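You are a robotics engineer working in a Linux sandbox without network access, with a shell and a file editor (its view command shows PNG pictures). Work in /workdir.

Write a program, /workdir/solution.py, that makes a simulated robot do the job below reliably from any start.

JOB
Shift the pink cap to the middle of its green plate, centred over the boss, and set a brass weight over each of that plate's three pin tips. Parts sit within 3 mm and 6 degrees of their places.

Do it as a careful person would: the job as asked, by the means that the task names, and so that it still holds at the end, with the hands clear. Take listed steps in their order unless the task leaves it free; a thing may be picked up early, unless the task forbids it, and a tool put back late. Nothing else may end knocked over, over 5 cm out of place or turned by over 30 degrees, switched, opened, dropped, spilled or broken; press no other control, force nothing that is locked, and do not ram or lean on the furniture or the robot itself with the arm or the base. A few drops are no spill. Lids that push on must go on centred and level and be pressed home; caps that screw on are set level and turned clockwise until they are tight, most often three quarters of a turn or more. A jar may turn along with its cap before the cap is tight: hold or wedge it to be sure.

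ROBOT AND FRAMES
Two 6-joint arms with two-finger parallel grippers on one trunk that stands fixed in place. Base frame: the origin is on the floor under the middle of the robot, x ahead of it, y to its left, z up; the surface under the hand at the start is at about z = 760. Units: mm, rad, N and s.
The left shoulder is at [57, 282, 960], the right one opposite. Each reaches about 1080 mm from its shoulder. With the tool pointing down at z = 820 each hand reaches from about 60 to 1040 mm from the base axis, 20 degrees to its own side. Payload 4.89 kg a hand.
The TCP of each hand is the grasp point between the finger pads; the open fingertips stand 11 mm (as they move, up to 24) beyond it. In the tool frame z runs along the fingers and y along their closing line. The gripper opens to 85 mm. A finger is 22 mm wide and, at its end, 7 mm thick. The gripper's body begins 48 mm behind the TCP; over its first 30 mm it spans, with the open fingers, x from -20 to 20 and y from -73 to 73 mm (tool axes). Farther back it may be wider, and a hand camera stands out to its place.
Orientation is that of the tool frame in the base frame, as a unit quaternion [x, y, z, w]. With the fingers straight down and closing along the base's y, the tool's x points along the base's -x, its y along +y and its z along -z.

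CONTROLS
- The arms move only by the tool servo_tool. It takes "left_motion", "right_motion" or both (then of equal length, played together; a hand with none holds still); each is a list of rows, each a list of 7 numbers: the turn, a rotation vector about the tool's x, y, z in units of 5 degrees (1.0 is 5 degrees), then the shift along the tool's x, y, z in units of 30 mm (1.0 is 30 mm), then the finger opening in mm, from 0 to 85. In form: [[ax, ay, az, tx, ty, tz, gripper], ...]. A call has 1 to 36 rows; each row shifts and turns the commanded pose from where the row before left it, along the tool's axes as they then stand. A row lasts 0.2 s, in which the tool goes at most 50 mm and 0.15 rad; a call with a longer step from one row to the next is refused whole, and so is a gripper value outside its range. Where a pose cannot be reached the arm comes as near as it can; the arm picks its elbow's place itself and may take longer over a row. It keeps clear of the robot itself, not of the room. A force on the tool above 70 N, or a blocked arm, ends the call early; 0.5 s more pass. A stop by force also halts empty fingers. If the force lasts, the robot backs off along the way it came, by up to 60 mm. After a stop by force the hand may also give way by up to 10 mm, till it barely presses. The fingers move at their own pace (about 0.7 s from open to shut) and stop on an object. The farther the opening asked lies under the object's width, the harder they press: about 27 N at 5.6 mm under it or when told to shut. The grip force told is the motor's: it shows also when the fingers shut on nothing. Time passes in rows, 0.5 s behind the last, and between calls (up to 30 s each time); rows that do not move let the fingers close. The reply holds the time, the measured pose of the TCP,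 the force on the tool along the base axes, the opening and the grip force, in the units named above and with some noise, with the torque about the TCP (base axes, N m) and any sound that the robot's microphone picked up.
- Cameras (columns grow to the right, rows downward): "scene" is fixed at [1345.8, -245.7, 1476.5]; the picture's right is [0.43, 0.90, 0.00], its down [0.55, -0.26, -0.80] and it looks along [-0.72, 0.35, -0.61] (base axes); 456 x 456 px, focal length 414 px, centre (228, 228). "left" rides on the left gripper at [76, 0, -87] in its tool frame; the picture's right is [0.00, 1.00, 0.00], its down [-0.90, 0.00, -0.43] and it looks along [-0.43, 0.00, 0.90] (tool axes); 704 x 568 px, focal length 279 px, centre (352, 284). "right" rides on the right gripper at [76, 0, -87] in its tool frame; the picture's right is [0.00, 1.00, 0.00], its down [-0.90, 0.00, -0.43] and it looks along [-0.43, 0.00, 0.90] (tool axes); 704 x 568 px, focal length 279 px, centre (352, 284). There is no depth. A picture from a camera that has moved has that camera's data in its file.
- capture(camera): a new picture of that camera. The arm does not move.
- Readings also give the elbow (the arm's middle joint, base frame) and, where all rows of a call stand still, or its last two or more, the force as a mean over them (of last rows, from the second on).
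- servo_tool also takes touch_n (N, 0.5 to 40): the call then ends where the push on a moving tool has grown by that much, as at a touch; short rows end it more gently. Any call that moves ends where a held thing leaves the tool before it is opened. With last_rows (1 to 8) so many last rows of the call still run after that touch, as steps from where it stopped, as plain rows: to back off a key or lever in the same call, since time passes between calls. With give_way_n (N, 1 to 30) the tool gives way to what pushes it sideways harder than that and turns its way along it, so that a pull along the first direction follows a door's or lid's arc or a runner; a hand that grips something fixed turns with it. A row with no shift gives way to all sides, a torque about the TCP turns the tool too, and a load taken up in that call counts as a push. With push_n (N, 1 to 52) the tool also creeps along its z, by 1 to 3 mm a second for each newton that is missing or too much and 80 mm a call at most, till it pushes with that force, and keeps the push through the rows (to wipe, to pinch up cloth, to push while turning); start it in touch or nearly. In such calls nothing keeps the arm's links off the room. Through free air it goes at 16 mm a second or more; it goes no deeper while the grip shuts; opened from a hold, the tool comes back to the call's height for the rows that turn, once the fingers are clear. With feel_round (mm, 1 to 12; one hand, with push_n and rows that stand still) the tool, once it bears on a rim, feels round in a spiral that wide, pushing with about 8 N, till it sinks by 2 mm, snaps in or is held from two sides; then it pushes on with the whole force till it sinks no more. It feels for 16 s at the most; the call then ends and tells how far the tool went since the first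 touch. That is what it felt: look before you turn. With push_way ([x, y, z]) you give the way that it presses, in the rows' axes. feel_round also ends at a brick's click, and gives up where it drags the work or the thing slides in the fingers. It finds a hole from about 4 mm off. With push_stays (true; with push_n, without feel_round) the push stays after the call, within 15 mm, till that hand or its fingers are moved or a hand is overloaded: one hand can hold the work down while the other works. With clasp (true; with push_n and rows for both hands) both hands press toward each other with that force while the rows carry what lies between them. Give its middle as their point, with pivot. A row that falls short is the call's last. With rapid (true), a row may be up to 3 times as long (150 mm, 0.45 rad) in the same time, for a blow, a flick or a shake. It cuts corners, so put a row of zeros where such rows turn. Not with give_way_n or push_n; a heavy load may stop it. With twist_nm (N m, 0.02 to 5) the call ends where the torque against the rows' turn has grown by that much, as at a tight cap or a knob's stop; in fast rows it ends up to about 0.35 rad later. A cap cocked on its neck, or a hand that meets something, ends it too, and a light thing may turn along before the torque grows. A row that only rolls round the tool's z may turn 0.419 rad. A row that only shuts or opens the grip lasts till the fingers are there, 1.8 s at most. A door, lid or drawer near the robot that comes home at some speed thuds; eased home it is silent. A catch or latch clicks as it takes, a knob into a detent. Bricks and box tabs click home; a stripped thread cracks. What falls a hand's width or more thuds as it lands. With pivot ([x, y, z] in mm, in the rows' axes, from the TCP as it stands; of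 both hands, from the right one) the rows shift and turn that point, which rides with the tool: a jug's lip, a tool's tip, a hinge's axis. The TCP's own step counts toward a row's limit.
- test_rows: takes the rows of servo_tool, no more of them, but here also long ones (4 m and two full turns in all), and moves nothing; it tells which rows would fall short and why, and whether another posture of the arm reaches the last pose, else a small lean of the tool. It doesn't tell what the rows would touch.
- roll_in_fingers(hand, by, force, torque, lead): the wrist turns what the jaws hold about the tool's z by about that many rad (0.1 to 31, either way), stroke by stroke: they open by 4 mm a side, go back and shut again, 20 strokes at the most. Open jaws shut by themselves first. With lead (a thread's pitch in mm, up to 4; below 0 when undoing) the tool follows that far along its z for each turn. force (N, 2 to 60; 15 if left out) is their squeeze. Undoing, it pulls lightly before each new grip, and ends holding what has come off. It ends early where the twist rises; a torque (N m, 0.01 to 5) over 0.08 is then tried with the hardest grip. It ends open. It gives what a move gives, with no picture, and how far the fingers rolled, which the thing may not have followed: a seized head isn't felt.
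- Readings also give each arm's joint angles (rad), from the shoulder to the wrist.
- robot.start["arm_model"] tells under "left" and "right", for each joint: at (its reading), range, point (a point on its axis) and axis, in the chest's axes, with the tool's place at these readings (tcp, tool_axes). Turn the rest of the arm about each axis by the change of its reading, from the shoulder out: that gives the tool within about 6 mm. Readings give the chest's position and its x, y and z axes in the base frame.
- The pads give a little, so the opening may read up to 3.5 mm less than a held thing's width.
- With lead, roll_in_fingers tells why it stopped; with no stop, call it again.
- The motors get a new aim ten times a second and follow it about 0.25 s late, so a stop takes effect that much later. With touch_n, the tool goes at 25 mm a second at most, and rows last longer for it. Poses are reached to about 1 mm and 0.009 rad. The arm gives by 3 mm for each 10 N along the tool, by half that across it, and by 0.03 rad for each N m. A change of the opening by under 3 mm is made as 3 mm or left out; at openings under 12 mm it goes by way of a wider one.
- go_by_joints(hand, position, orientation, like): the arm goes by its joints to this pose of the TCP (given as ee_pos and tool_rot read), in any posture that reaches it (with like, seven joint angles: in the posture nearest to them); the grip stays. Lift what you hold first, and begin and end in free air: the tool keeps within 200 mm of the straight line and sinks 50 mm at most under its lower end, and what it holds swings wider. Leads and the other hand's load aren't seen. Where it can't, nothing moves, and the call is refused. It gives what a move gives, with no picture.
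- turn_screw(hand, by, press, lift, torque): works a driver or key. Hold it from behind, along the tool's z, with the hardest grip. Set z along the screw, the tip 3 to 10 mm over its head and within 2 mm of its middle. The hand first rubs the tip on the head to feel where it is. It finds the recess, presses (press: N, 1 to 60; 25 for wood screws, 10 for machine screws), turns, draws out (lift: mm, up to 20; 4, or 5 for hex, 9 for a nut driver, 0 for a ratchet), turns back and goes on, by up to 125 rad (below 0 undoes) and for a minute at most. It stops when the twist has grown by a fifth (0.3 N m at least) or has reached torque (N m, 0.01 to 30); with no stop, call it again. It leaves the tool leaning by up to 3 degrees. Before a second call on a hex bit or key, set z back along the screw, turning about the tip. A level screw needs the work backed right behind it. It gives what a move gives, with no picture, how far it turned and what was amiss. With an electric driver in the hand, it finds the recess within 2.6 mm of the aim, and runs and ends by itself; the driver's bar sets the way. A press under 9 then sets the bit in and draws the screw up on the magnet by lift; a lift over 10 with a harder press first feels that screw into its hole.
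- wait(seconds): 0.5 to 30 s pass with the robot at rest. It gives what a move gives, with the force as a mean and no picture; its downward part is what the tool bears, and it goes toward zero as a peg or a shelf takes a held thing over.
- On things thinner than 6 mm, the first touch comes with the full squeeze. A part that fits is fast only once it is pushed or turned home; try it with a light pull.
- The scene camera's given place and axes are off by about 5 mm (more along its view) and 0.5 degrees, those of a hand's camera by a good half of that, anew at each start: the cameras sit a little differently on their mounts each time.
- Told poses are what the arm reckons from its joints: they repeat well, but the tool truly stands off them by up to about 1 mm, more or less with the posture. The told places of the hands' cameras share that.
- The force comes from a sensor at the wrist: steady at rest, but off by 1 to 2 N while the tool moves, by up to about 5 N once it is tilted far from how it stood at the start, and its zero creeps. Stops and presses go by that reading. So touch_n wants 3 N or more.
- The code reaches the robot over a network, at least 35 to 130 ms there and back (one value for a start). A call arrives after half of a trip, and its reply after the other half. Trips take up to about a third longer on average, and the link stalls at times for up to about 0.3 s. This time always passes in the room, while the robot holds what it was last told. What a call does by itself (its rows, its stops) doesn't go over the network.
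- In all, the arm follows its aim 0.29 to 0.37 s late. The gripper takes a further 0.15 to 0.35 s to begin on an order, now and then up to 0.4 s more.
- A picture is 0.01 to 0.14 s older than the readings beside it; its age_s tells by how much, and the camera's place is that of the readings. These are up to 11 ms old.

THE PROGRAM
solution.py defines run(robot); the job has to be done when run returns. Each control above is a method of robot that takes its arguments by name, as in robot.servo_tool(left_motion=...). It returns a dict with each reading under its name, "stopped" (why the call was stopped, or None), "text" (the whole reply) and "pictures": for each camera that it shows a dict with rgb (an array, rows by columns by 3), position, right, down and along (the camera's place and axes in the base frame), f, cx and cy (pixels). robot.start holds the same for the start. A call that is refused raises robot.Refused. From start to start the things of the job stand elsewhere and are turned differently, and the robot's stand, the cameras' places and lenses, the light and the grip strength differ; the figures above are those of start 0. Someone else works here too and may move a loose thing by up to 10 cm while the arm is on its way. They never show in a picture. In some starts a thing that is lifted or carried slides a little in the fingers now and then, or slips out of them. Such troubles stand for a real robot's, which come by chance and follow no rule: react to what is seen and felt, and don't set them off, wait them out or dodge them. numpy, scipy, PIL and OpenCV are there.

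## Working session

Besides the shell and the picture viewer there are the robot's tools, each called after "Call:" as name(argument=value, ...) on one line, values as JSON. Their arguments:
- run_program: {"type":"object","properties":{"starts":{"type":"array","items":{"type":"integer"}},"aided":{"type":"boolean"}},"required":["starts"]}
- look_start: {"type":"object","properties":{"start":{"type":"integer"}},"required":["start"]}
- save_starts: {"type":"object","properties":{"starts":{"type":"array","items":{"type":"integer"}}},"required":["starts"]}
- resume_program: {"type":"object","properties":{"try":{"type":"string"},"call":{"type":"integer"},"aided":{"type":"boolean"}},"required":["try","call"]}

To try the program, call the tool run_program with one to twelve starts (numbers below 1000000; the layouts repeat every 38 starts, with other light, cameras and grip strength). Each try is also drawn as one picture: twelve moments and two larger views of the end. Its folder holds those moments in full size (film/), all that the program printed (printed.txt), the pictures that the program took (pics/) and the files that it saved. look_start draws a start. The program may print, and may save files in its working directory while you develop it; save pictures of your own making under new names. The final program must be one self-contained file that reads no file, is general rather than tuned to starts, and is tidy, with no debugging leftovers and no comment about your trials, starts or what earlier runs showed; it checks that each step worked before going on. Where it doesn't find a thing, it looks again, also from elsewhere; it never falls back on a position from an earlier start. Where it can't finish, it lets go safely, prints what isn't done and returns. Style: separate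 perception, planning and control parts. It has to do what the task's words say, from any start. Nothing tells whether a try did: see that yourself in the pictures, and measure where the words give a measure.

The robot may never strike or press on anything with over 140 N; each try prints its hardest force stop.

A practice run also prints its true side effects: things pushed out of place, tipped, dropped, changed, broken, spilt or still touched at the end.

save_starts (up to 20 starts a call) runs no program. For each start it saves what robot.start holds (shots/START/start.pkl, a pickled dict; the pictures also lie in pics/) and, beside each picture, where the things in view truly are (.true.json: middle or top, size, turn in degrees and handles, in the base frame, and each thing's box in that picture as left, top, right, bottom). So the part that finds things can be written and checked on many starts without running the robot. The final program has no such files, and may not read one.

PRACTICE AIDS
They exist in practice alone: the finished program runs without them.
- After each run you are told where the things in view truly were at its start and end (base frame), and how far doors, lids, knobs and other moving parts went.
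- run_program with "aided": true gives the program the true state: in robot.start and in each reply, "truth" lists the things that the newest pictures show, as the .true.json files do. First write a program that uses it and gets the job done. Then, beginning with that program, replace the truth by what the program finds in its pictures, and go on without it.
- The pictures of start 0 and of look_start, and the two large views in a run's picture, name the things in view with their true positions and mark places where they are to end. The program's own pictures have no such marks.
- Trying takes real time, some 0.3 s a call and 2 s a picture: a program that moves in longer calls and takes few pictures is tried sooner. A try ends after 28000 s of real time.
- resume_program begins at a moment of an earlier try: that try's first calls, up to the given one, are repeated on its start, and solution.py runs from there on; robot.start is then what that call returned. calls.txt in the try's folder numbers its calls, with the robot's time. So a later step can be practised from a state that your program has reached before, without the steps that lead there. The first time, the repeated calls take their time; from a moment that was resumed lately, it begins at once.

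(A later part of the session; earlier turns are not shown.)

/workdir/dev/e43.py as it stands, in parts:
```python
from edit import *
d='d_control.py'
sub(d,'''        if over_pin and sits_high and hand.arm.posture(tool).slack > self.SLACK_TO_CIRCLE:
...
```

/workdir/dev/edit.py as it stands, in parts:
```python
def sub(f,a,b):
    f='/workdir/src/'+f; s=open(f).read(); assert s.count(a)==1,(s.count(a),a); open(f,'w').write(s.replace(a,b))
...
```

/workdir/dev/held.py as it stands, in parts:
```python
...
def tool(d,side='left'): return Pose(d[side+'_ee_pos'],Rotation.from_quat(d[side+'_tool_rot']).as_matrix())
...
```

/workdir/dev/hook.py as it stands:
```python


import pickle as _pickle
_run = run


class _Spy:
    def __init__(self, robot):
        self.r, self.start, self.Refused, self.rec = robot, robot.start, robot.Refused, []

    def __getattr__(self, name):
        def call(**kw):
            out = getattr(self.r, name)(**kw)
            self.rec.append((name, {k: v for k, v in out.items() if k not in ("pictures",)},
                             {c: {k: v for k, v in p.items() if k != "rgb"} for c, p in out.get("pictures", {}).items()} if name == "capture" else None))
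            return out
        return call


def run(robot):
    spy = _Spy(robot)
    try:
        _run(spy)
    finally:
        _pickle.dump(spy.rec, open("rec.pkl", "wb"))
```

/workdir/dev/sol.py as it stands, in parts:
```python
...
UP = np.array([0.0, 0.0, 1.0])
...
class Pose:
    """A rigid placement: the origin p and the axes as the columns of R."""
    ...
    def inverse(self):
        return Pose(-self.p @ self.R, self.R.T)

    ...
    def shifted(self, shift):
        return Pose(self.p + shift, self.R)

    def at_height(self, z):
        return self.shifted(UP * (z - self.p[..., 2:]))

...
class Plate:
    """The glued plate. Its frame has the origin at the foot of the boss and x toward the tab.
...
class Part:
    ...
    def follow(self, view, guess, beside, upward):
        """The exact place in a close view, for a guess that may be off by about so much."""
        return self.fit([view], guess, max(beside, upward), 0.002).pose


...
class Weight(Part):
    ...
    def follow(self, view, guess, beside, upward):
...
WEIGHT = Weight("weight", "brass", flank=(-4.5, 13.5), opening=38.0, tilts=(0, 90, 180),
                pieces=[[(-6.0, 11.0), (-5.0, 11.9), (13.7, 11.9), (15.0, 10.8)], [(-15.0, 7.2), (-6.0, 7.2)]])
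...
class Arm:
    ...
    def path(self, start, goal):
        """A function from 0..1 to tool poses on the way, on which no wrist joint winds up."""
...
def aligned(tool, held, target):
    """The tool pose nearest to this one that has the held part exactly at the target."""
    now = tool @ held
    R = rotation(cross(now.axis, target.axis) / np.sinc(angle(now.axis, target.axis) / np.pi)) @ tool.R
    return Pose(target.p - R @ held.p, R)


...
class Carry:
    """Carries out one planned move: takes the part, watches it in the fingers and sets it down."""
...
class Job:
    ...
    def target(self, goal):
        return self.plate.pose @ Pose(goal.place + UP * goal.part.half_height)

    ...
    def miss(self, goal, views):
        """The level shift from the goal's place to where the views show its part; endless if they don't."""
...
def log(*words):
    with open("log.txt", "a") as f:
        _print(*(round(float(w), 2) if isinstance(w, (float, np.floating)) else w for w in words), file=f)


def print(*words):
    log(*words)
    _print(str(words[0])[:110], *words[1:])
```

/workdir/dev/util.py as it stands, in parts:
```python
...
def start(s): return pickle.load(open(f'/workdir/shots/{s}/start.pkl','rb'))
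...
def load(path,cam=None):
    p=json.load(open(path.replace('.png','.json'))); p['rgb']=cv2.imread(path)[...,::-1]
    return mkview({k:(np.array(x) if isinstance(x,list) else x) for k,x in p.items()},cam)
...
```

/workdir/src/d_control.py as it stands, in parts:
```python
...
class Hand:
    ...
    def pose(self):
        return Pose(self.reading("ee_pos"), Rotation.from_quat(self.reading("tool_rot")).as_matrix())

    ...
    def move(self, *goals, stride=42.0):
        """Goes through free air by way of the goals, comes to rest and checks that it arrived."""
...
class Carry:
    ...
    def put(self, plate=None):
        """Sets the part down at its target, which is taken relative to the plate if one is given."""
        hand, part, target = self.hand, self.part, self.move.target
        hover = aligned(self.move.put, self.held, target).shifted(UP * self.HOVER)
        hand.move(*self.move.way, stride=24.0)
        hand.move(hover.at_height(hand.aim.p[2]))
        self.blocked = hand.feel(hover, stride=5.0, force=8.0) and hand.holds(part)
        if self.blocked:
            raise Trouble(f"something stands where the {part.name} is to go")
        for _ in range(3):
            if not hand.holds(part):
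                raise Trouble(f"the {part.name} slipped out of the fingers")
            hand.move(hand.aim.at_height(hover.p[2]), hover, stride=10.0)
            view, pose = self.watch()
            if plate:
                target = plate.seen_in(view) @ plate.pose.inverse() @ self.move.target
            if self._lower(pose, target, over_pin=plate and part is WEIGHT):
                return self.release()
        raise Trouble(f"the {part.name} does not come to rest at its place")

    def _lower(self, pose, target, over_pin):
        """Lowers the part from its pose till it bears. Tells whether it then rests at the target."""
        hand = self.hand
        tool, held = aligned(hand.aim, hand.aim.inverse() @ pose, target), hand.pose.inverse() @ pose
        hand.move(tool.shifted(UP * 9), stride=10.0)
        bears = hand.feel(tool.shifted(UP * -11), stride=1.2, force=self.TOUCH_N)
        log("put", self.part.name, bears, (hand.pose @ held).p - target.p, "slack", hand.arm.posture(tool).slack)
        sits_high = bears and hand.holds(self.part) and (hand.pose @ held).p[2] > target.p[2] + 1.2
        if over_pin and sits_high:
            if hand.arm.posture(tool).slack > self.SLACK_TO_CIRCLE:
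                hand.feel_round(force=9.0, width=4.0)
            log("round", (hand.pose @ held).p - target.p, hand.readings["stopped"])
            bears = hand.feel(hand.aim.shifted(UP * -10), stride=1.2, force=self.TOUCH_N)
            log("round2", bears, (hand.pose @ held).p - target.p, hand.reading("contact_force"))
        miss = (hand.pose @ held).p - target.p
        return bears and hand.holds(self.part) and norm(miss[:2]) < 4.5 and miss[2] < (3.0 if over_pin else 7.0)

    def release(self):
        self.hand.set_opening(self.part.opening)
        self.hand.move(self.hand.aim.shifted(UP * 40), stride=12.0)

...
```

View /tmp/a.png

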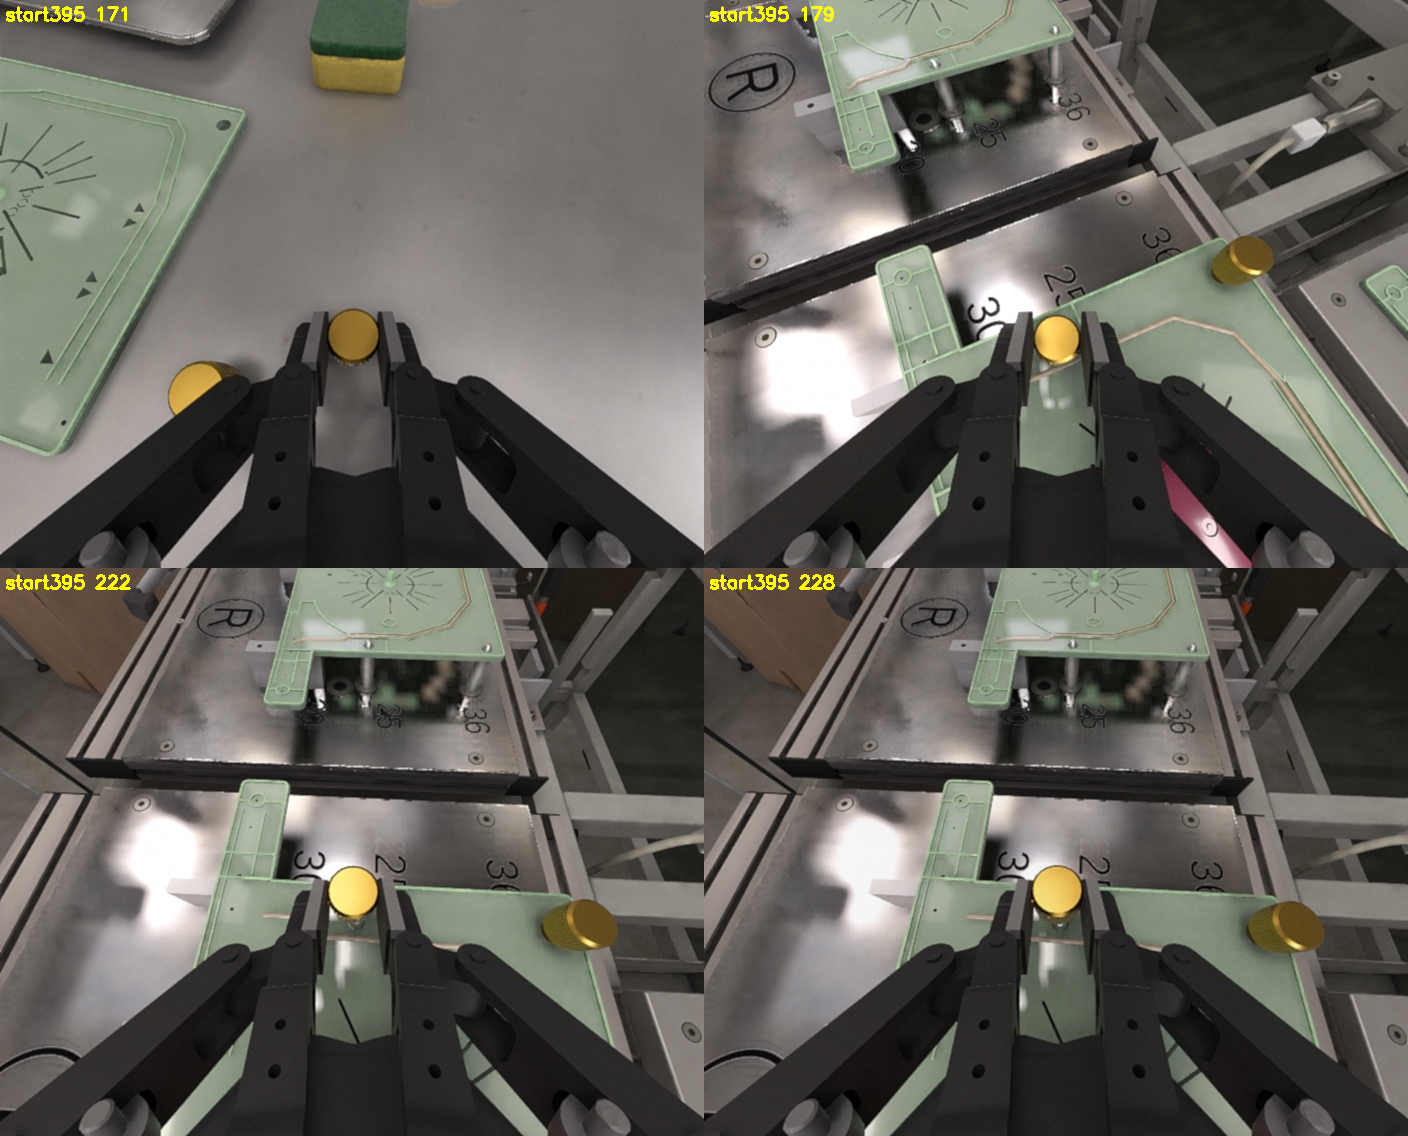

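```bash
cd /workdir && cp solution.py dev/clean_v7.py && rm -rf dev/src_v7 && cp -r src dev/src_v7 && sh dev/build.sh; cat dev/sol.py dev/hook.py > solution.py; grep -n "def follow" -A32 src/b_perception.py
```

```text
389:    def follow(self, view, guess, beside, upward):
390-        """The exact place in a close view, for a guess that may be off by about so much."""
391-        return self.fit([view], guess, max(beside, upward), 0.002).pose
392-
393-
394-class Cap(Part):
395-    """The cap. Seen from its open end, the rim is brighter than the hollow within."""
396-
397-    def likeness(self, views, pose):
398-        circle = level(np.arange(48) * np.pi / 24)
399-        rings = np.stack([circle * r - UP * self.half_height for r in (33.6, 29.5)])
400-        contrasts = []
401-        for view in views:
402-            if unit(pose.p - view.pose.p) @ pose.axis > 0.3:
403-                rim, hollow = np.log(view.sample("rgb", view.project(pose.place(rings)))[..., 0] + 8)
404-                contrasts.append(np.median(rim - hollow))
405-        return float(np.clip(np.mean(contrasts) - 0.12, -0.15, 0.15)) if contrasts else 0.0
406-
407-
408-class Weight(Part):
409-    """A weight. From close by its side mirrors the room, so there it is known by its creases."""
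410-
411-    RESTING_BONUS = 0.15
412-    CREASES = [(15.0, 10.8, (90, 45)), (13.5, 12.0, (45, 0)), (-6.3, 12.0, (0, -90))]
413-
414-    def likeness(self, views, pose):
415-        """Wood has nearly the hue of brass, but is paler; and the end in sight has to be the right one."""
416-        inside = pose.place(self.points[None] * 0.5)
417-        richest = max(np.percentile(view.sample(self.colour, view.project(inside)), 75) for view in views)
418-        ends = [self._end_suits(view, pose) for view in views]
419-        return float(np.clip(richest - 0.25, -0.2, 0.0)) - 0.3 * (False in ends and True not in ends)
420-
421-    def _end_suits(self, view, pose):
--
445:    def follow(self, view, guess, beside, upward):
446-        points, normals = self.creases(view, guess)
447-        step, reach, pixels = 0.25, 80, view.project(points)
448-        lines = view.sample("rgb", pixels[:, None] + step * np.arange(-reach, reach + 1)[:, None] * normals[:, None])
449-        slope = np.linalg.norm(gaussian_filter1d(lines, 0.5 / step, axis=1, order=1), axis=2) / step
450-        contrast = slope / (gaussian_filter1d(lines.max(2), 1.5 / step, axis=1) + 25)
451-        strength = contrast / (contrast + 0.13)
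452-        spread, best = np.array([beside, beside, upward]), np.zeros(3)
453-        cube = np.stack(np.meshgrid(*[np.linspace(-1, 1, 13)] * 3), -1).reshape(-1, 3)
454-        for share in 3.0, 0.6, 0.15:
455-            shifts = best + cube * spread * share
456-            across = ((view.project(points + shifts[:, None]) - pixels) * normals).sum(-1)
457-            at = np.clip(np.rint(across / step).astype(int) + reach, 0, 2 * reach)
458-            scores = strength[np.arange(len(points)), at].mean(1) - 0.007 * ((shifts / spread) ** 2).sum(1)
459-            best = shifts[scores.argmax()]
460-        return guess.shifted(best)
461-
462-
463-CAP = Cap("cap", "pink", flank=(-11.0, 4.0), opening=85.0, tilts=(0, 60, 180),
464-          pieces=[[(-13.0, 35.0), (-12.0, 36.4), (2.0, 35.3), (7.0, 34.6), (11.0, 32.5), (13.0, 29.0)]])
465-WEIGHT = Weight("weight", "brass", flank=(-4.5, 13.5), opening=38.0, tilts=(0, 90, 180),
466-                pieces=[[(-6.0, 11.0), (-5.0, 11.9), (13.7, 11.9), (15.0, 10.8)], [(-15.0, 7.2), (-6.0, 7.2)]])
467-
468-
469-def is_bare(view, spot, part, pose):
470-    """Whether the view shows plain bench all round a spot, with nothing on it but the part at this pose."""
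471-    xs, ys = np.arange(-80, 81, 2.0), np.arange(-130, 131, 2.0)
472-    pixels = view.project(spot + np.stack(np.meshgrid(xs, ys, [0.0]), -1)[:, :, 0])
473-    light = cv2.medianBlur(view.sample("light", pixels), 5)
474-    edges = cv2.morphologyEx(light, cv2.MORPH_GRADIENT, np.ones((3, 3))) > 0.15
475-    middle, radius = cv2.minEnclosingCircle(view.project(pose.place(part.points)).astype(np.float32))
476-    edges &= np.linalg.norm(pixels - middle, axis=-1) > radius + 15
477-    return bool(view.shows(pixels).all() and edges.sum() < 12)
```

Call:
run_program(starts=[395], aided=true)

```text
start 395: the program ran to its end; ended at 300 s after 130 calls; force stops 0; side effects: none; picture: runs/033_start395/film.png
truly, at the start (base frame, mm): pink cap middle [756.0, 116.0, 773.0], turned -94.0 degrees; brass weight middle [534.0, -179.0, 775.0], turned 91.0 degrees; brass weight middle [649.0, -155.0, 775.0], turned -146.0 degrees; brass weight middle [597.0, -196.0, 775.0], turned 73.0 degrees; batch card middle [665.0, 135.0, 760.0], its own corners [[608.0, 65.0, 760.0], [712.0, 57.0, 760.0], [723.0, 205.0, 760.0], [618.0, 212.0, 760.0]], 100% lying open; ink pad middle [665.0, 295.0, 768.0], turned -90.0 degrees; rubber stamp middle [685.0, 410.0, 799.0], turned -85.0 degrees; sponge middle [660.0, -420.0, 776.0]; hex key middle [650.0, -35.0, 762.0], turned -65.0 degrees
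truly, at the end (base frame, mm): pink cap middle [982.0, 125.0, 815.0], turned -136.0 degrees; brass weight middle [1078.0, 30.0, 817.0], turned 141.0 degrees; brass weight middle [867.0, 31.0, 817.0], turned -127.0 degrees; brass weight middle [1077.0, 148.0, 817.0], turned 121.0 degrees
truly, parts that move: short fixture drawer slides from 0 (shut) to 420 (open) mm: 0 at the start, 0 to 0 on the way, 0 at the end; bench scale tare button slides from 0 (shut) to 2 (open) mm: -0 at the start, -0 to -0 on the way, -0 at the end
Done: the cap and the three weights are in place.
```

```bash
cd /workdir && cat > solution.py <<'EOF'
def run(robot):
    print(robot.start["text"])
    print([t for t in robot.start.get("truth", []) if "weight" in str(t)])
    out = robot.capture(camera="left")
    print(out["left_ee_pos"], out["left_tool_rot"], out["left_opening"])
    print([t for t in out.get("truth", []) if "weight" in str(t)])
EOF
```

```text
(no output)
```

Call:
resume_program(try="032_start395", call=149, aided=true)

```text
start 395: the program crashed; ended at 329 s after 1 calls; force stops 0; side effects: hold weight is still touched; picture: runs/034_start395/film.png
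truly, at the start (base frame, mm): pink cap middle [756.0, 116.0, 773.0], turned -94.0 degrees; brass weight middle [534.0, -179.0, 775.0], turned 91.0 degrees; brass weight middle [649.0, -155.0, 775.0], turned -146.0 degrees; brass weight middle [597.0, -196.0, 775.0], turned 73.0 degrees; batch card middle [665.0, 135.0, 760.0], its own corners [[608.0, 65.0, 760.0], [712.0, 57.0, 760.0], [723.0, 205.0, 760.0], [618.0, 212.0, 760.0]], 100% lying open; ink pad middle [665.0, 295.0, 768.0], turned -90.0 degrees; rubber stamp middle [685.0, 410.0, 799.0], turned -85.0 degrees; sponge middle [660.0, -420.0, 776.0]; hex key middle [650.0, -35.0, 762.0], turned -65.0 degrees
truly, at the end (base frame, mm): pink cap middle [982.0, 122.0, 815.0], turned -142.0 degrees; brass weight middle [1078.0, 31.0, 817.0], turned 141.0 degrees; brass weight middle [649.0, -155.0, 775.0], turned -146.0 degrees; brass weight middle [1079.0, 148.0, 818.0], turned 122.0 degrees; glued left-hand green plate middle [1017.0, 126.0, 805.0], turned -90.0 degrees; short fixture drawer middle [991.0, 255.0, 750.0], slid to 0.0 (shut 0.0, open 420.0); glued right-hand green plate middle [1422.0, 126.0, 805.0], turned -90.0 degrees; batch card middle [665.0, 135.0, 760.0], its own corners [[607.0, 65.0, 760.0], [712.0, 57.0, 760.0], [723.0, 205.0, 760.0], [618.0, 212.0, 760.0]], 100% lying open; blank left-hand green plate middle [873.0, -211.0, 767.0], turned -88.0 degrees; grey control plug middle [1190.0, -258.0, 726.0], turned 0.0 degrees
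truly, parts that move: short fixture drawer slides from 0 (shut) to 420 (open) mm: 0 at the start, 0 to 0 on the way, 0 at the end; bench scale tare button slides from 0 (shut) to 2 (open) mm: -0 at the start, -0 to -0 on the way, -0 at the end
clock: 328.8
left_ee_pos: [1068.1, 153.2, 851.5]
left_tool_rot: [0.902, -0.193, 0.378, 0.08]
left_contact_force: [-1.9, 1.9, 11.1]
left_mean force: [-2.0, 1.89, 11.27]
left_wrist_torque: [-0.12, 0.2, -0.25]
left_opening: 23.6
left_finger_force: 19.6
left_joint angles: [0.073, 1.337, 0.0, 0.508, 2.608, 1.325, 2.89]
left_elbow: [471.9, 382.9, 1058.0]
right_ee_pos: [359.3, -609.7, 1099.7]
right_tool_rot: [-0.001, 1.0, 0.001, 0.001]
right_contact_force: [0.3, 0.7, -0.6]
right_mean force: [0.13, 0.2, -0.33]
right_wrist_torque: [-0.1, 0.0, 0.02]
right_opening: 85.2
right_finger_force: 0.1
right_joint angles: [-0.953, -0.394, 0.0, 1.993, 1.597, 1.569, -0.955]
right_elbow: [-29.0, -282.9, 1351.9]
left joints allow a turn about the tool's z of: [5.934, -0.175]
chest position: [-0.7, 0.0, 959.9]
chest axes: [[1.0, 0.0, 0.0004], [0.0, 1.0, 0.0001], [-0.0004, -0.0001, 1.0]]
[{'name': 'brass weight', 'centre': [1078.0, 31.0, 817.0], 'size': [24.0, 24.0, 30.0], 'yaw': 141.0, 'tilt': 0, 'foot_top_z': [802.0, 832.0]}, {'name': 'brass weight', 'centre': [649.0, -155.0, 775.0], 'size': [24.0, 24.0, 30.0], 'yaw': -146.0, 'tilt': 0, 'foot_top_z': [760.0, 790.0]}, {'name': 'brass weight', 'centre': [1079.0, 148.0, 818.0], 'size': [24.0, 24.0, 30.0], 'yaw': 122.0, 'tilt': 3, 'foot_top_z': [802.0, 833.0]}]
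Traceback (most recent call last):
  File "solution.py", line 5, in run
    print(out["left_ee_pos"], out["left_tool_rot"], out["left_opening"])
          ~~~^^^^^^^^^^^^^^^
KeyError: 'left_ee_pos'
```

```bash
cd /workdir && cp dev/clean_v7.py solution.py && python - <<'EOF'
import glob,re,numpy as np
n=0
for f in sorted(glob.glob('runs/0[123]*/printed.txt')):
    L=open(f).read().splitlines()
    for i,l in enumerate(L):
        if l.startswith('slid'):
            v=[float(x) for x in re.findall(r'-?\d+\.?\d*(?:e-?\d+)?',l)]
            nxt=L[i+1] if i+1<len(L) else ''
            n+=1
            if abs(v[2])>2.6: print(f.split('/')[1],l[:60],'|',nxt[:70])
print(n)
EOF
sed -n 421,445p src/b_perception.py; grep -n "def fit" -A30 src/b_perception.py | sed -n '/def fit(self, views, guess/,+32p'; ls dev | tr '\n' ' '; cat dev/held.py
```

```text
3
    def _end_suits(self, view, pose):
        """Whether the end in sight is plain if it is the top, and not if it has the bore. None from the side."""
        facing = unit(view.pose.p - pose.p) @ pose.axis
        rings = np.multiply.outer((1.5, 3.0, 4.5, 6.0), level(np.arange(24) * np.pi / 12))
        light = view.sample("light", view.project(pose.place(rings + UP * np.sign(facing) * self.half_height)))
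        return bool((light.std() < 0.15) == (facing > 0)) if abs(facing) > 0.45 else None

    def creases(self, view, pose):
        """Points on the creases in sight, and the normals of the creases in the picture.

        A crease is a ring (z, radius) between two faces whose normals rise by the given degrees.
        """
        circle, eye = level(np.arange(60) * np.pi / 30), pose.local(view.pose.p)
        points, ways = [], []
        for z, radius, rises in self.CREASES:
            ring = circle * radius + UP * z
            facing = [((circle * np.cos(rise * DEG) + UP * np.sin(rise * DEG)) * (eye - ring)).sum(1) for rise in rises]
            in_sight = np.max(facing, 0) > 5
            points.append(ring[in_sight])
            ways.append(np.cross(UP, circle[in_sight]))
        points, ways = np.concatenate(points), np.concatenate(ways)
        along = view.project(pose.place(points + 0.1 * ways)) - view.project(pose.place(points))
        return pose.place(points), along[:, ::-1] * [1, -1] / np.linalg.norm(along, axis=1, keepdims=True)

    def follow(self, view, guess, beside, upward):
300:    def fit(self, views, guess, spread, turn, reach=5.0):
301-        """The pose near the guess whose outline suits the views, with its support.
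302-
303-        Spread and turn tell how far the guess may be off, along and about its own axes;
304-        reach is how far from its outline an edge is sought.
305-        """
306-        pose, spreads = guess, np.r_[np.broadcast_to(spread, 3), np.broadcast_to(turn, 2), 0.0] + 1e-6
307-        for share in (1, 1, 0.6, 0.4, 0.25, 0.15, 0.1):
308-            traced, scales = [], []
309-            for view in views:
310-                span = max(reach * share * view.f / norm(pose.p - view.pose.p), 2.5)
311-                points, normals = self.outline(view, pose)
312-                pixels = view.project(pose.place(points))
313-                gaps = self.edges(view, pixels, normals, span)
314-                found = np.isfinite(gaps)
315-                wanted = (pixels * normals).sum(1) + gaps
316-                traced.append((view, view.pose, points[found], normals[found], wanted[found]))
317-                scales += [0.7 * span] * found.sum()
318-
319-            def misfit(step):
320-                moved = pose.nudged(step)
321-                return np.concatenate([(view.project(moved.place(points), eye) * normals).sum(1) - wanted
322-                                       for view, eye, points, normals, wanted in traced])
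323-
324-            for _ in range(2):
325-                pose = pose.nudged(robust_step(misfit, guess.step_to(pose), spreads, np.array(scales)))
326-        supports = sorted(self.support(view, pose) for view in views)
327-        return Sighting(pose, float(np.mean(supports[len(supports) // 3:])))
328-
329:    def fit_resting(self, views, guess, reach=5.0):
330-        """A fit in which the part keeps the guess's height and tilt."""
331-        if abs(guess.axis[2]) > 0.5:
332-            return self.fit(views, guess, (10.0, 10.0, 0.2), 0.002, reach)
build.sh clean.sh clean_v7.py crops.py data.py ds.py e1.py e40.py e41.py e42.py e43.py edit.py fin.py held.py hook.py kin.py lib0.py lib1.py log.py pics.py plate.pkl platefit.py rect.py res.py show.py sol.py sol_prev.py src_v1 src_v2 src_v3 src_v4 src_v5 src_v6 src_v7 t1.py t10.py t11.py t12.py t13.py t14.py t15.py t16.py t17.py t18.py t19.py t2.py t20.py t21.py t22.py t23.py t24.py t25.py t26.py t27.py t28.py t29.py t3.py t30.py t31.py t32.py t33.py t34.py t35.py t36.py t37.py t38.py t39.py t4.py t40.py t5.py t6.py t7.py t8.py t9.py tr.py txt.py util.py ws.py ws2.py ws3.py ws4.py x1.py x2.py x3.py x4.py x5.py x7.py x8.py from util import *
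import sys
def recs(r):
    """[(n, name, readings merged with truth, png path)]"""
    R=pickle.load(open(f'/workdir/runs/{r}/rec.pkl','rb')); pngs=sorted(p for p in glob.glob(f'/workdir/runs/{r}/pics/*.png') if not os.path.basename(p).startswith('000'))
    pngs.sort(key=lambda p:int(os.path.basename(p).split('_')[0])); out=[]; last={}
    for i,(name,d,p) in enumerate(R,1):
        last={**last,**d}; out.append((i,name,last,pngs.pop(0) if name=='capture' else None))
    return out
def tool(d,side='left'): return Pose(d[side+'_ee_pos'],Rotation.from_quat(d[side+'_tool_rot']).as_matrix())
if __name__=='__main__':
  for r in sys.argv[1:]:
    print(r)
    for i,name,d,png in recs(r):
        if d['stopped'] and 'touch' not in d['stopped']: print('  ',i,d['stopped'][:90],d['left_opening'])
        if name!='capture' or d['left_finger_force']<5: continue
        T=tool(d); ts=[t for t in d['truth'] if t['name'] in('pink cap','brass weight')]
        if not ts: print('  ',i,'none'); continue
        t=min(ts,key=lambda t:norm(T.p-t['centre']))
        print('  ',os.path.basename(png)[:3],t['name'][:5],T.local(t['centre']).round(1),'t',t['tilt'],'z',round(T.p[2]),d['left_opening'],d['left_finger_force'],'p',round(np.degrees(np.arcsin(T.R[2,0]))))
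```

```bash
cd /workdir && cat dev/log.py dev/util.py; grep -h "slid" runs/033_start395/printed.txt | head -5; ls runs/033_start395; grep -c . runs/033_start395/printed.txt; ls runs/026_start196
```

```text
np.set_printoptions(suppress=True, precision=2, linewidth=200)
_print = print


def log(*words):
    with open("log.txt", "a") as f:
        _print(*(round(float(w), 2) if isinstance(w, (float, np.floating)) else w for w in words), file=f)


def print(*words):
    log(*words)
    _print(str(words[0])[:110], *words[1:])
import pickle,json,glob,os,cv2,numpy as np,time
from sol import *
import builtins; print=builtins.print
np.set_printoptions(suppress=True,precision=2,linewidth=200)
def truth(s):
    seen={}
    for c in ('scene','left','right'):
        for t in json.load(open(f'/workdir/shots/{s}/pics/000_{c}.true.json'))['things']:
            seen[(t['name'],tuple(t['centre']))]=t
    return list(seen.values())
def off(s): return np.array([t for t in truth(s%38) if t['name']=='hex key'][0]['centre'])-[650,65,762]
def start(s): return pickle.load(open(f'/workdir/shots/{s}/start.pkl','rb'))
def mkview(p,cam=None):
    v=View(p,cam or Camera()); v.rgb=p['rgb']; return v
def load(path,cam=None):
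    p=json.load(open(path.replace('.png','.json'))); p['rgb']=cv2.imread(path)[...,::-1]
    return mkview({k:(np.array(x) if isinstance(x,list) else x) for k,x in p.items()},cam)
def draw(v,part,pose,size=300,pad=1.5):
    pts,n=part.outline(v,pose); at=v.project(pose.place(pts)); g=part.edges(v,at,n,3); f=np.isfinite(g); px=at+n*g[:,None]; c=at.mean(0); r=max(abs(at-c).max()*pad,12); k=size/2/r
    M=np.array([[k,0,size/2-c[0]*k],[0,k,size/2-c[1]*k]]); im=cv2.warpAffine(v.rgb[...,::-1].copy(),M,(size,size),flags=cv2.INTER_CUBIC)
    for q in at: cv2.circle(im,tuple(map(int,(q-c)*k+size/2)),1,(0,255,0),-1)
    for q in px[f]: cv2.circle(im,tuple(map(int,(q-c)*k+size/2)),1,(255,100,0),-1)
    return im
def sheet(ims,n,path='/tmp/a.png'):
    ims=list(ims)
    while len(ims)%n: ims.append(ims[0]*0)
    cv2.imwrite(path,np.vstack([np.hstack(ims[i:i+n]) for i in range(0,len(ims),n)]))
calls.txt
film
film.png
log.txt
pics
printed.txt
rec.pkl
solution.py
1
calls.txt
film
film.png
log.txt
pics
printed.txt
rec.pkl
solution.py
```

```bash
cd /workdir && python - <<'EOF'
import glob,re,numpy as np
n=0; m=0
for f in sorted(glob.glob('runs/0[123]*/log.txt')):
    L=open(f).read().splitlines()
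    for i,l in enumerate(L):
        if l.startswith('slid'):
            v=[float(x) for x in re.findall(r'-?\d+\.?\d*(?:e-?\d+)?',l)]
            nxt=L[i+1] if i+1<len(L) else ''
            w=[float(x) for x in re.findall(r'-?\d+\.?\d*(?:e-?\d+)?',nxt)]
            n+=1
            if abs(v[2])>3.5 or not nxt.startswith('put') or abs(w[2])>4.5: print(f.split('/')[1],l[:40],'|',nxt[:64]); m+=1
print(n,m)
EOF
```

```text
011_start2 slid [-0.04 -0.07  0.1 ] 0.52 | put cap True [-0.47 -0.02  9.77] slack 21.75
011_start2 slid [-0.22  0.39 -8.93] 0.42 | put cap True [0.32 0.53 0.06] slack 21.13
016_start156 slid [0.94 0.31 4.88] 0.0 | put weight True [ 0.34 -0.28  4.24] slack 4.26
016_start169 slid [ 0.27 -0.13 -4.81] 0.0 | put weight True [-0.42  0.4   1.28] slack 34.3
018_start36 slid [ 1.23 -1.85  4.23] 0.07 | put cap True [ 0.67  0.52 -0.86] slack 249.78
019_start3 slid [-0.25  0.56 -0.81] 0.0 | Trouble: the right hand did not get where it was sent.
023_start173 slid [ 0.31  0.18 -3.87] 0.01 | put cap True [-0.42 -0.97  1.06] slack 47.77
023_start176 slid [ 0.49 -0.1  -8.11] 0.01 | put cap True [-0.43 -0.55  1.61] slack 27.28
023_start178 slid [0.96 0.28 2.65] 0.07 | put cap True [0.02 0.04 6.11] slack 392.79
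024_start188 slid [ 0.68 -2.65  5.26] 0.12 | put cap True [-0.01 -0.11  0.27] slack 245.55
024_start189 slid [-0.18  0.5  -4.88] 0.0 | put weight True [-0.08  0.26  2.19] slack 132.17
026_start204 slid [ 0.09 -0.07 -6.69] 0.0 | put weight True [-0.31  0.15  0.12] slack 25.43
026_start204 slid [-0.02  0.11  0.31] 0.0 | Trouble: the left hand did not get where it was sent.
027_start204 slid [-0.7   0.72 -3.69] 0.0 | put weight True [-0.55  1.2   0.85] slack 87.4
030_start4 slid [ 0.4  -0.18  0.06] 0.0 | put weight True [0.99 0.02 4.56] slack 8.08
030_start6 slid [ 0.45 -0.92 -0.31] 0.0 | put weight True [ 0.17 -0.33  6.38] slack 65.36
030_start6 slid [ 0.11 -0.11 -0.62] 0.0 | put weight True [0.31 0.44 5.93] slack 65.67
030_start7 slid [-0.04  0.05 -0.75] 0.0 | put weight True [-0.05  0.36 -4.62] slack 150.74
033_start395 slid [ 0.07 -0.02 -3.56] 0.0 | put weight True [-0.32  0.05  1.36] slack 24.96
423 19
```

```bash
cd /workdir && grep -n "PIN_HEIGHT\|HEIGHT" src/b_perception.py | head -5; cat > solution.py <<'EOF'
def run(robot):
    print([l for l in robot.start["text"].splitlines() if l.startswith(("left_ee", "left_open", "stop", "sound")) or "left the" in l or "thud" in l])
    print([(t["centre"], t.get("tilt")) for t in robot.start.get("truth", []) if "weight" in str(t)])
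    out = robot.capture(camera="left")
    print([(t["centre"], t.get("tilt")) for t in out.get("truth", []) if "weight" in str(t)])
    out = robot.capture(camera="scene")
EOF
```

```text
87:    HEIGHT = BENCH_Z + 42.0
89:    PIN_HEIGHT = 5.0
104:    LINE_HEIGHT = {SLOT: 0.7, GLUE: 1.2, EDGE: 1.7}
110:            z = self.LINE_HEIGHT[kind]
128:        grid = np.stack(np.meshgrid(near[0] + steps, near[1] + steps, [cls.HEIGHT], indexing="ij"), -1)[:, :, 0]
```

Call:
resume_program(try="032_start395", call=165, aided=true)

```text
start 395: the program ran to its end; ended at 370 s after 2 calls; force stops 0; side effects: hold weight is still touched; picture: runs/035_start395/film.png
truly, at the start (base frame, mm): pink cap middle [756.0, 116.0, 773.0], turned -94.0 degrees; brass weight middle [534.0, -179.0, 775.0], turned 91.0 degrees; brass weight middle [649.0, -155.0, 775.0], turned -146.0 degrees; brass weight middle [597.0, -196.0, 775.0], turned 73.0 degrees; batch card middle [665.0, 135.0, 760.0], its own corners [[608.0, 65.0, 760.0], [712.0, 57.0, 760.0], [723.0, 205.0, 760.0], [618.0, 212.0, 760.0]], 100% lying open; ink pad middle [665.0, 295.0, 768.0], turned -90.0 degrees; rubber stamp middle [685.0, 410.0, 799.0], turned -85.0 degrees; sponge middle [660.0, -420.0, 776.0]; hex key middle [650.0, -35.0, 762.0], turned -65.0 degrees
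truly, at the end (base frame, mm): pink cap middle [982.0, 122.0, 815.0], turned -142.0 degrees; brass weight middle [1078.0, 31.0, 817.0], turned 141.0 degrees; brass weight middle [649.0, -155.0, 775.0], turned -146.0 degrees; brass weight middle [857.0, 94.0, 880.0], turned -143.0 degrees; glued left-hand green plate middle [1017.0, 126.0, 805.0], turned -90.0 degrees; batch card middle [665.0, 135.0, 760.0], its own corners [[607.0, 65.0, 760.0], [712.0, 57.0, 760.0], [723.0, 205.0, 760.0], [618.0, 212.0, 760.0]], 100% lying open; short fixture drawer middle [991.0, 255.0, 750.0], slid to 0.0 (shut 0.0, open 420.0); hex key middle [650.0, -35.0, 762.0], turned -65.0 degrees; ink pad middle [665.0, 295.0, 768.0], turned -90.0 degrees; blank left-hand green plate middle [873.0, -211.0, 767.0], turned -88.0 degrees; rubber stamp middle [685.0, 410.0, 799.0], turned -85.0 degrees
truly, parts that move: short fixture drawer slides from 0 (shut) to 420 (open) mm: 0 at the start, 0 to 0 on the way, 0 at the end; bench scale tare button slides from 0 (shut) to 2 (open) mm: -0 at the start, -0 to -0 on the way, -0 at the end
['left_ee_pos: [840.8, 101.5, 891.2]', 'left_opening: 23.6']
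[([1078.0, 31.0, 817.0], 0), ([649.0, -155.0, 775.0], 0), ([857.0, 94.0, 880.0], 87)]
[([1078.0, 31.0, 817.0], 0), ([649.0, -155.0, 775.0], 0), ([857.0, 94.0, 880.0], 87)]
```

Call:
resume_program(try="031_start389", call=147, aided=true)

```text
start 389: the program ran to its end; ended at 317 s after 2 calls; force stops 0; side effects: hold weight on the floor; hold weight is still touched; picture: runs/036_start389/film.png
truly, at the start (base frame, mm): pink cap middle [783.0, 151.0, 817.0], turned 152.0 degrees; brass weight middle [549.0, -195.0, 775.0], turned -47.0 degrees; brass weight middle [540.0, -108.0, 775.0], turned 149.0 degrees; brass weight middle [430.0, -72.0, 775.0], turned 168.0 degrees; sponge middle [560.0, -370.0, 776.0]; batch card middle [565.0, 185.0, 760.0], its own corners [[507.0, 115.0, 760.0], [612.0, 108.0, 760.0], [623.0, 255.0, 760.0], [518.0, 262.0, 760.0]], 100% lying open; hex key middle [550.0, 15.0, 762.0], turned -65.0 degrees; blank left-hand green plate middle [773.0, -161.0, 767.0], turned -88.0 degrees; ink pad middle [565.0, 345.0, 768.0], turned -90.0 degrees; rubber stamp middle [585.0, 460.0, 799.0], turned -85.0 degrees
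truly, at the end (base frame, mm): pink cap middle [881.0, 174.0, 815.0], turned -40.0 degrees; brass weight middle [979.0, 81.0, 820.0], turned -8.0 degrees; brass weight middle [430.0, -72.0, 775.0], turned 168.0 degrees; glued left-hand green plate middle [916.0, 176.0, 805.0], turned -90.0 degrees; short fixture drawer middle [891.0, 305.0, 750.0], slid to -0.0 (shut 0.0, open 420.0); grey control plug middle [1090.0, -208.0, 726.0], turned 0.0 degrees; blank left-hand green plate middle [773.0, -161.0, 767.0], turned -88.0 degrees; grey control lead middle [1062.0, -99.0, 516.0]; scrap tin middle [535.0, -735.0, 785.0], turned -90.0 degrees; glued right-hand green plate middle [1322.0, 177.0, 805.0], turned -90.0 degrees; sample cup middle [610.0, -560.0, 793.0], turned -90.0 degrees; mixing stick middle [633.0, -750.0, 831.0], turned -90.0 degrees; sample cup middle [650.0, -645.0, 793.0], turned -90.0 degrees; batch card middle [564.0, 184.0, 760.0], its own corners [[508.0, 113.0, 760.0], [613.0, 108.0, 760.0], [620.0, 256.0, 760.0], [515.0, 261.0, 760.0]], 100% lying open; hex key middle [550.0, 15.0, 762.0], turned -65.0 degrees; stick pot middle [650.0, -750.0, 797.0], turned -90.0 degrees
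truly, parts that move: short fixture drawer slides from 0 (shut) to 420 (open) mm: 0 at the start, 0 to 0 on the way, -0 at the end; bench scale tare button slides from 0 (shut) to 2 (open) mm: -0 at the start, -0 to -0 on the way, -0 at the end
['left_ee_pos: [976.1, 83.4, 838.9]', 'left_opening: 24.1', "stopped in row 10 (left hand): the force on the tool changed by as much as was asked; the commanded pose now lies on the row's line, as far along as the tool got"]
[([979.0, 81.0, 820.0], 1), ([1912.0, 133.0, 12.0], 90), ([430.0, -72.0, 775.0], 0)]
[([979.0, 81.0, 820.0], 1), ([1912.0, 133.0, 12.0], 90), ([430.0, -72.0, 775.0], 0)]
```

```bash
cd /workdir && cp dev/clean_v7.py solution.py && cd dev && cat > t41.py <<'EOF'
import glob,re,pickle,os,numpy as np
np.set_printoptions(suppress=True,precision=0,linewidth=200)
num=lambda l:[float(x) for x in re.findall(r'-?\d+\.?\d*(?:e-?\d+)?',l)]
for r in sorted(glob.glob('/workdir/runs/0[123]*')):
    if not os.path.exists(r+'/rec.pkl') or not os.path.exists(r+'/log.txt'): continue
    R=pickle.load(open(r+'/rec.pkl','rb'))
    stops=[(d['left_ee_pos'] if 'left hand' in d['stopped'] else d['right_ee_pos']) for n,d,p in R if d.get('stopped') and 'held thing' in d['stopped']]
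    L=open(r+'/log.txt').read().splitlines()
    idx=[i for i,l in enumerate(L) if 'held thing' in l]
    plate=[num(l)[1:4] for l in L if l.startswith('calibrated')]
    if len(idx)!=len(stops) or not plate: continue
    for i,s in zip(idx,stops):
        part=[l.split()[1] for l in L[:i] if l.startswith('pick')]
        if not part or part[-1]!='weight': continue
        nxt=[]
        for l in L[i+1:]:
            if l.startswith('inspect weight'): nxt.append(num(l))
            if l.startswith('move'): break
        s=np.array(s); good=[v for v in nxt if v[-1]>0.66]
        if good:
            v=min(good,key=lambda v:np.hypot(*(np.array(v[6:8])-s[:2])))
            d=np.array(v[6:8])-s[:2]
            print(os.path.basename(r)[:12],'x-slot %4.0f z %3.0f'%(s[0]-plate[0][0]+235,s[2]),'moved',d,'%3.0f'%np.hypot(*d),'axis_z %.1f'%v[11])
        else: print(os.path.basename(r)[:12],'x-slot %4.0f z %3.0f'%(s[0]-plate[0][0]+235,s[2]),'none')
EOF
python t41.py
```

```text
011_start13 x-slot   89 z 893 moved [-51. -72.]  88 axis_z 1.0
011_start2 x-slot  -83 z 893 moved [-32. -22.]  38 axis_z 1.0
011_start2 x-slot -118 z 823 moved [  4. -12.]  12 axis_z 1.0
011_start2 x-slot -117 z 822 moved [  5. -11.]  12 axis_z 1.0
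011_start2 x-slot  -66 z 892 moved [-27. -25.]  37 axis_z 1.0
011_start2 x-slot  -89 z 824 moved [-4. -8.]   9 axis_z 1.0
016_start164 x-slot -166 z 893 moved [-65. -56.]  86 axis_z 0.0
023_start173 x-slot -188 z 825 moved [-0. -4.]   4 axis_z 1.0
023_start173 x-slot -113 z 891 moved [-62. -32.]  70 axis_z 1.0
023_start173 x-slot -167 z 821 moved [-1.  0.]   1 axis_z 1.0
023_start175 x-slot   -7 z 892 moved [-72. -27.]  77 axis_z 1.0
023_start175 x-slot   51 z 893 moved [-66.   6.]  66 axis_z -1.0
023_start175 x-slot -265 z 892 moved [34. 24.]  42 axis_z -0.0
023_start175 x-slot -230 z 822 moved [34. 14.]  37 axis_z -0.0
023_start175 x-slot   79 z 891 moved [-50. -60.]  78 axis_z 1.0
023_start176 x-slot  -56 z 890 moved [-57. -43.]  71 axis_z 1.0
023_start178 x-slot  -92 z 822 moved [-2.  2.]   3 axis_z 1.0
023_start178 x-slot  -93 z 822 moved [-21.  29.]  36 axis_z -0.0
023_start182 x-slot -224 z 824 moved [ 4. -5.]   7 axis_z 1.0
024_start187 x-slot -145 z 892 moved [-66. -46.]  81 axis_z 1.0
024_start192 x-slot -101 z 891 moved [-36.  34.]  50 axis_z 1.0
024_start192 x-slot -100 z 892 moved [-36. -32.]  48 axis_z 1.0
024_start192 x-slot  -28 z 893 moved [-68. -53.]  86 axis_z 1.0
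024_start192 x-slot   78 z 892 moved [-70. -56.]  90 axis_z 1.0
024_start193 x-slot  -80 z 892 moved [-47. -26.]  54 axis_z 1.0
024_start193 x-slot -138 z 822 moved [ 1. -2.]   2 axis_z 1.0
025_start214 x-slot  -90 z 892 moved [ 38. -63.]  73 axis_z -0.0
025_start232 x-slot  -91 z 891 moved [-13. -25.]  28 axis_z 1.0
026_start195 x-slot -243 z 818 moved [ 4. 12.]  12 axis_z 0.0
026_start196 x-slot  126 z 892 moved [-69. -44.]  82 axis_z 1.0
026_start196 x-slot  177 z 892 moved [-56. -38.]  68 axis_z 1.0
026_start196 x-slot  173 z 892 moved [-261.  -92.] 277 axis_z 1.0
026_start200 x-slot  -80 z 822 moved [  4. -10.]  11 axis_z 1.0
026_start200 x-slot    1 z 892 moved [-6. -0.]   6 axis_z 1.0
026_start200 x-slot -139 z 822 moved [-6. -7.]   9 axis_z 1.0
026_start201 x-slot  -57 z 891 moved [-36.  51.]  62 axis_z 1.0
026_start204 x-slot -289 z 893 moved [30. 27.]  40 axis_z -1.0
026_start204 x-slot -228 z 892 moved [ -18. -205.] 206 axis_z 1.0
026_start204 x-slot  -75 z 891 moved [-252.  -75.] 263 axis_z 0.0
026_start204 x-slot -324 z 822 moved [ -0. -13.]  13 axis_z -0.0
026_start204 x-slot -262 z 891 moved [-42. -32.]  52 axis_z -0.0
026_start204 x-slot -292 z 892 moved [-69.   0.]  69 axis_z -1.0
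026_start204 x-slot  -57 z 822 moved [-6.  2.]   7 axis_z 0.0
027_start196 x-slot -240 z 846 moved [-18. -30.]  35 axis_z 1.0
027_start200 x-slot -202 z 824 moved [-24. -22.]  32 axis_z -0.0
027_start200 x-slot -163 z 845 moved [-53. -62.]  81 axis_z -1.0
027_start200 x-slot -238 z 845 none
027_start204 x-slot  -45 z 851 moved [-13. -17.]  22 axis_z 1.0
027_start204 x-slot  -40 z 892 moved [-1. -2.]   2 axis_z 1.0
027_start204 x-slot -212 z 845 moved [-49. -43.]  65 axis_z 0.0
027_start306 x-slot  -90 z 821 moved [ -3. -12.]  12 axis_z 1.0
027_start306 x-slot  -45 z 863 moved [ -6. -12.]  14 axis_z 1.0
027_start308 x-slot -107 z 844 moved [ 12. -36.]  38 axis_z -0.0
027_start312 x-slot -175 z 845 moved [ 40. -37.]  55 axis_z -1.0
027_start312 x-slot -162 z 845 moved [-88.  51.] 102 axis_z -1.0
027_start317 x-slot -137 z 846 moved [ -6. -43.]  43 axis_z 0.0
029_start0 x-slot -269 z 845 moved [25. 27.]  36 axis_z -0.0
029_start0 x-slot -251 z 846 none
029_start5 x-slot -279 z 846 moved [  7. -40.]  41 axis_z 0.0
029_start5 x-slot -335 z 846 none
029_start5 x-slot -201 z 846 moved [-26.  -4.]  27 axis_z -0.0
029_start5 x-slot -385 z 821 moved [63. -9.]  64 axis_z 0.0
029_start5 x-slot  -39 z 891 moved [  3. -18.]  18 axis_z -0.0
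030_start4 x-slot -288 z 845 none
030_start4 x-slot -400 z 821 moved [-4. -4.]   6 axis_z -0.0
030_start4 x-slot -286 z 825 moved [ 1. -5.]   6 axis_z 1.0
030_start6 x-slot -141 z 820 moved [ 1. 12.]  12 axis_z 1.0
030_start6 x-slot -153 z 846 none
```

```bash
cd /workdir/dev && cat > e44.py <<'EOF'
from edit import sub
sub('d_control.py','''            if self._lower(pose, target, over_pin=plate and part is WEIGHT):
                return self.release()
''','''            if self._lower(pose, target, over_pin=plate and part is WEIGHT):
                return self.release()
            hover = aligned(self.move.put, self.held, target).shifted(UP * self.HOVER)
''')
sub('d_control.py','''        tool, held = aligned(hand.aim, hand.aim.inverse() @ pose, target), hand.pose.inverse() @ pose
        hand.move(tool.shifted(UP * 9), stride=10.0)
''','''        tool, held = aligned(hand.aim, hand.aim.inverse() @ pose, target), hand.pose.inverse() @ pose
        hand.move(tool.at_height(hand.aim.p[2]), stride=10.0)
''')
sub('d_control.py','''        miss = (hand.pose @ held).p - target.p
        return''','''        miss = (hand.pose @ held).p - target.p
        slide = max(miss[2] - Plate.PIN_HEIGHT - 1.0, 0.0)  # what a pin under the part can't account for
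        self.seen = self.seen.shifted(-UP * slide @ (hand.pose @ hand.mount).R)
        return''')
EOF
python e44.py && cd .. && sh dev/build.sh && cd dev && cat > t42.py <<'EOF'
from util import *
v0=load('/workdir/runs/032_start395/pics/171_left.png'); v1=load('/workdir/runs/032_start395/pics/179_left.png')
p=WEIGHT.follow(v0,Pose([597,-196,775.]),1.5,0.4); print('pick',p.p)
g=v1.told@(v0.told.inverse()@p); print('guess',g.p,g.axis)
ims=[]
for dz in (0,-3,-6,-9,-12,-15,-18):
    q=WEIGHT.follow(v1,g.shifted(UP*dz),0.9,2.5); print(dz,q.p-g.p)
EOF
python t42.py
```

```text
pick [ 594.45 -196.6   774.68]
guess [1078.27  149.63  835.99] [-0. -0.  1.]
0 [-1.35 -0.9   1.56]
-3 [-1.1  -0.18 -8.44]
-6 [ -0.94  -0.38 -10.69]
-9 [  0.43  -0.09 -15.56]
-12 [  0.74  -0.13 -16.75]
-15 [  0.86  -0.22 -17.81]
-18 [  1.01  -0.27 -18.56]
```

```bash
cd /workdir && cat > dev/slidetest.py <<'EOF'

_pick = Carry.pick


def _wrong(self):
    _pick(self)
    self.seen = self.seen.shifted(UP * 14 @ (self.hand.pose @ self.hand.mount).R)


Carry.pick = _wrong
EOF
cat dev/sol.py dev/slidetest.py dev/hook.py > solution.py
```

```text
(no output)
```

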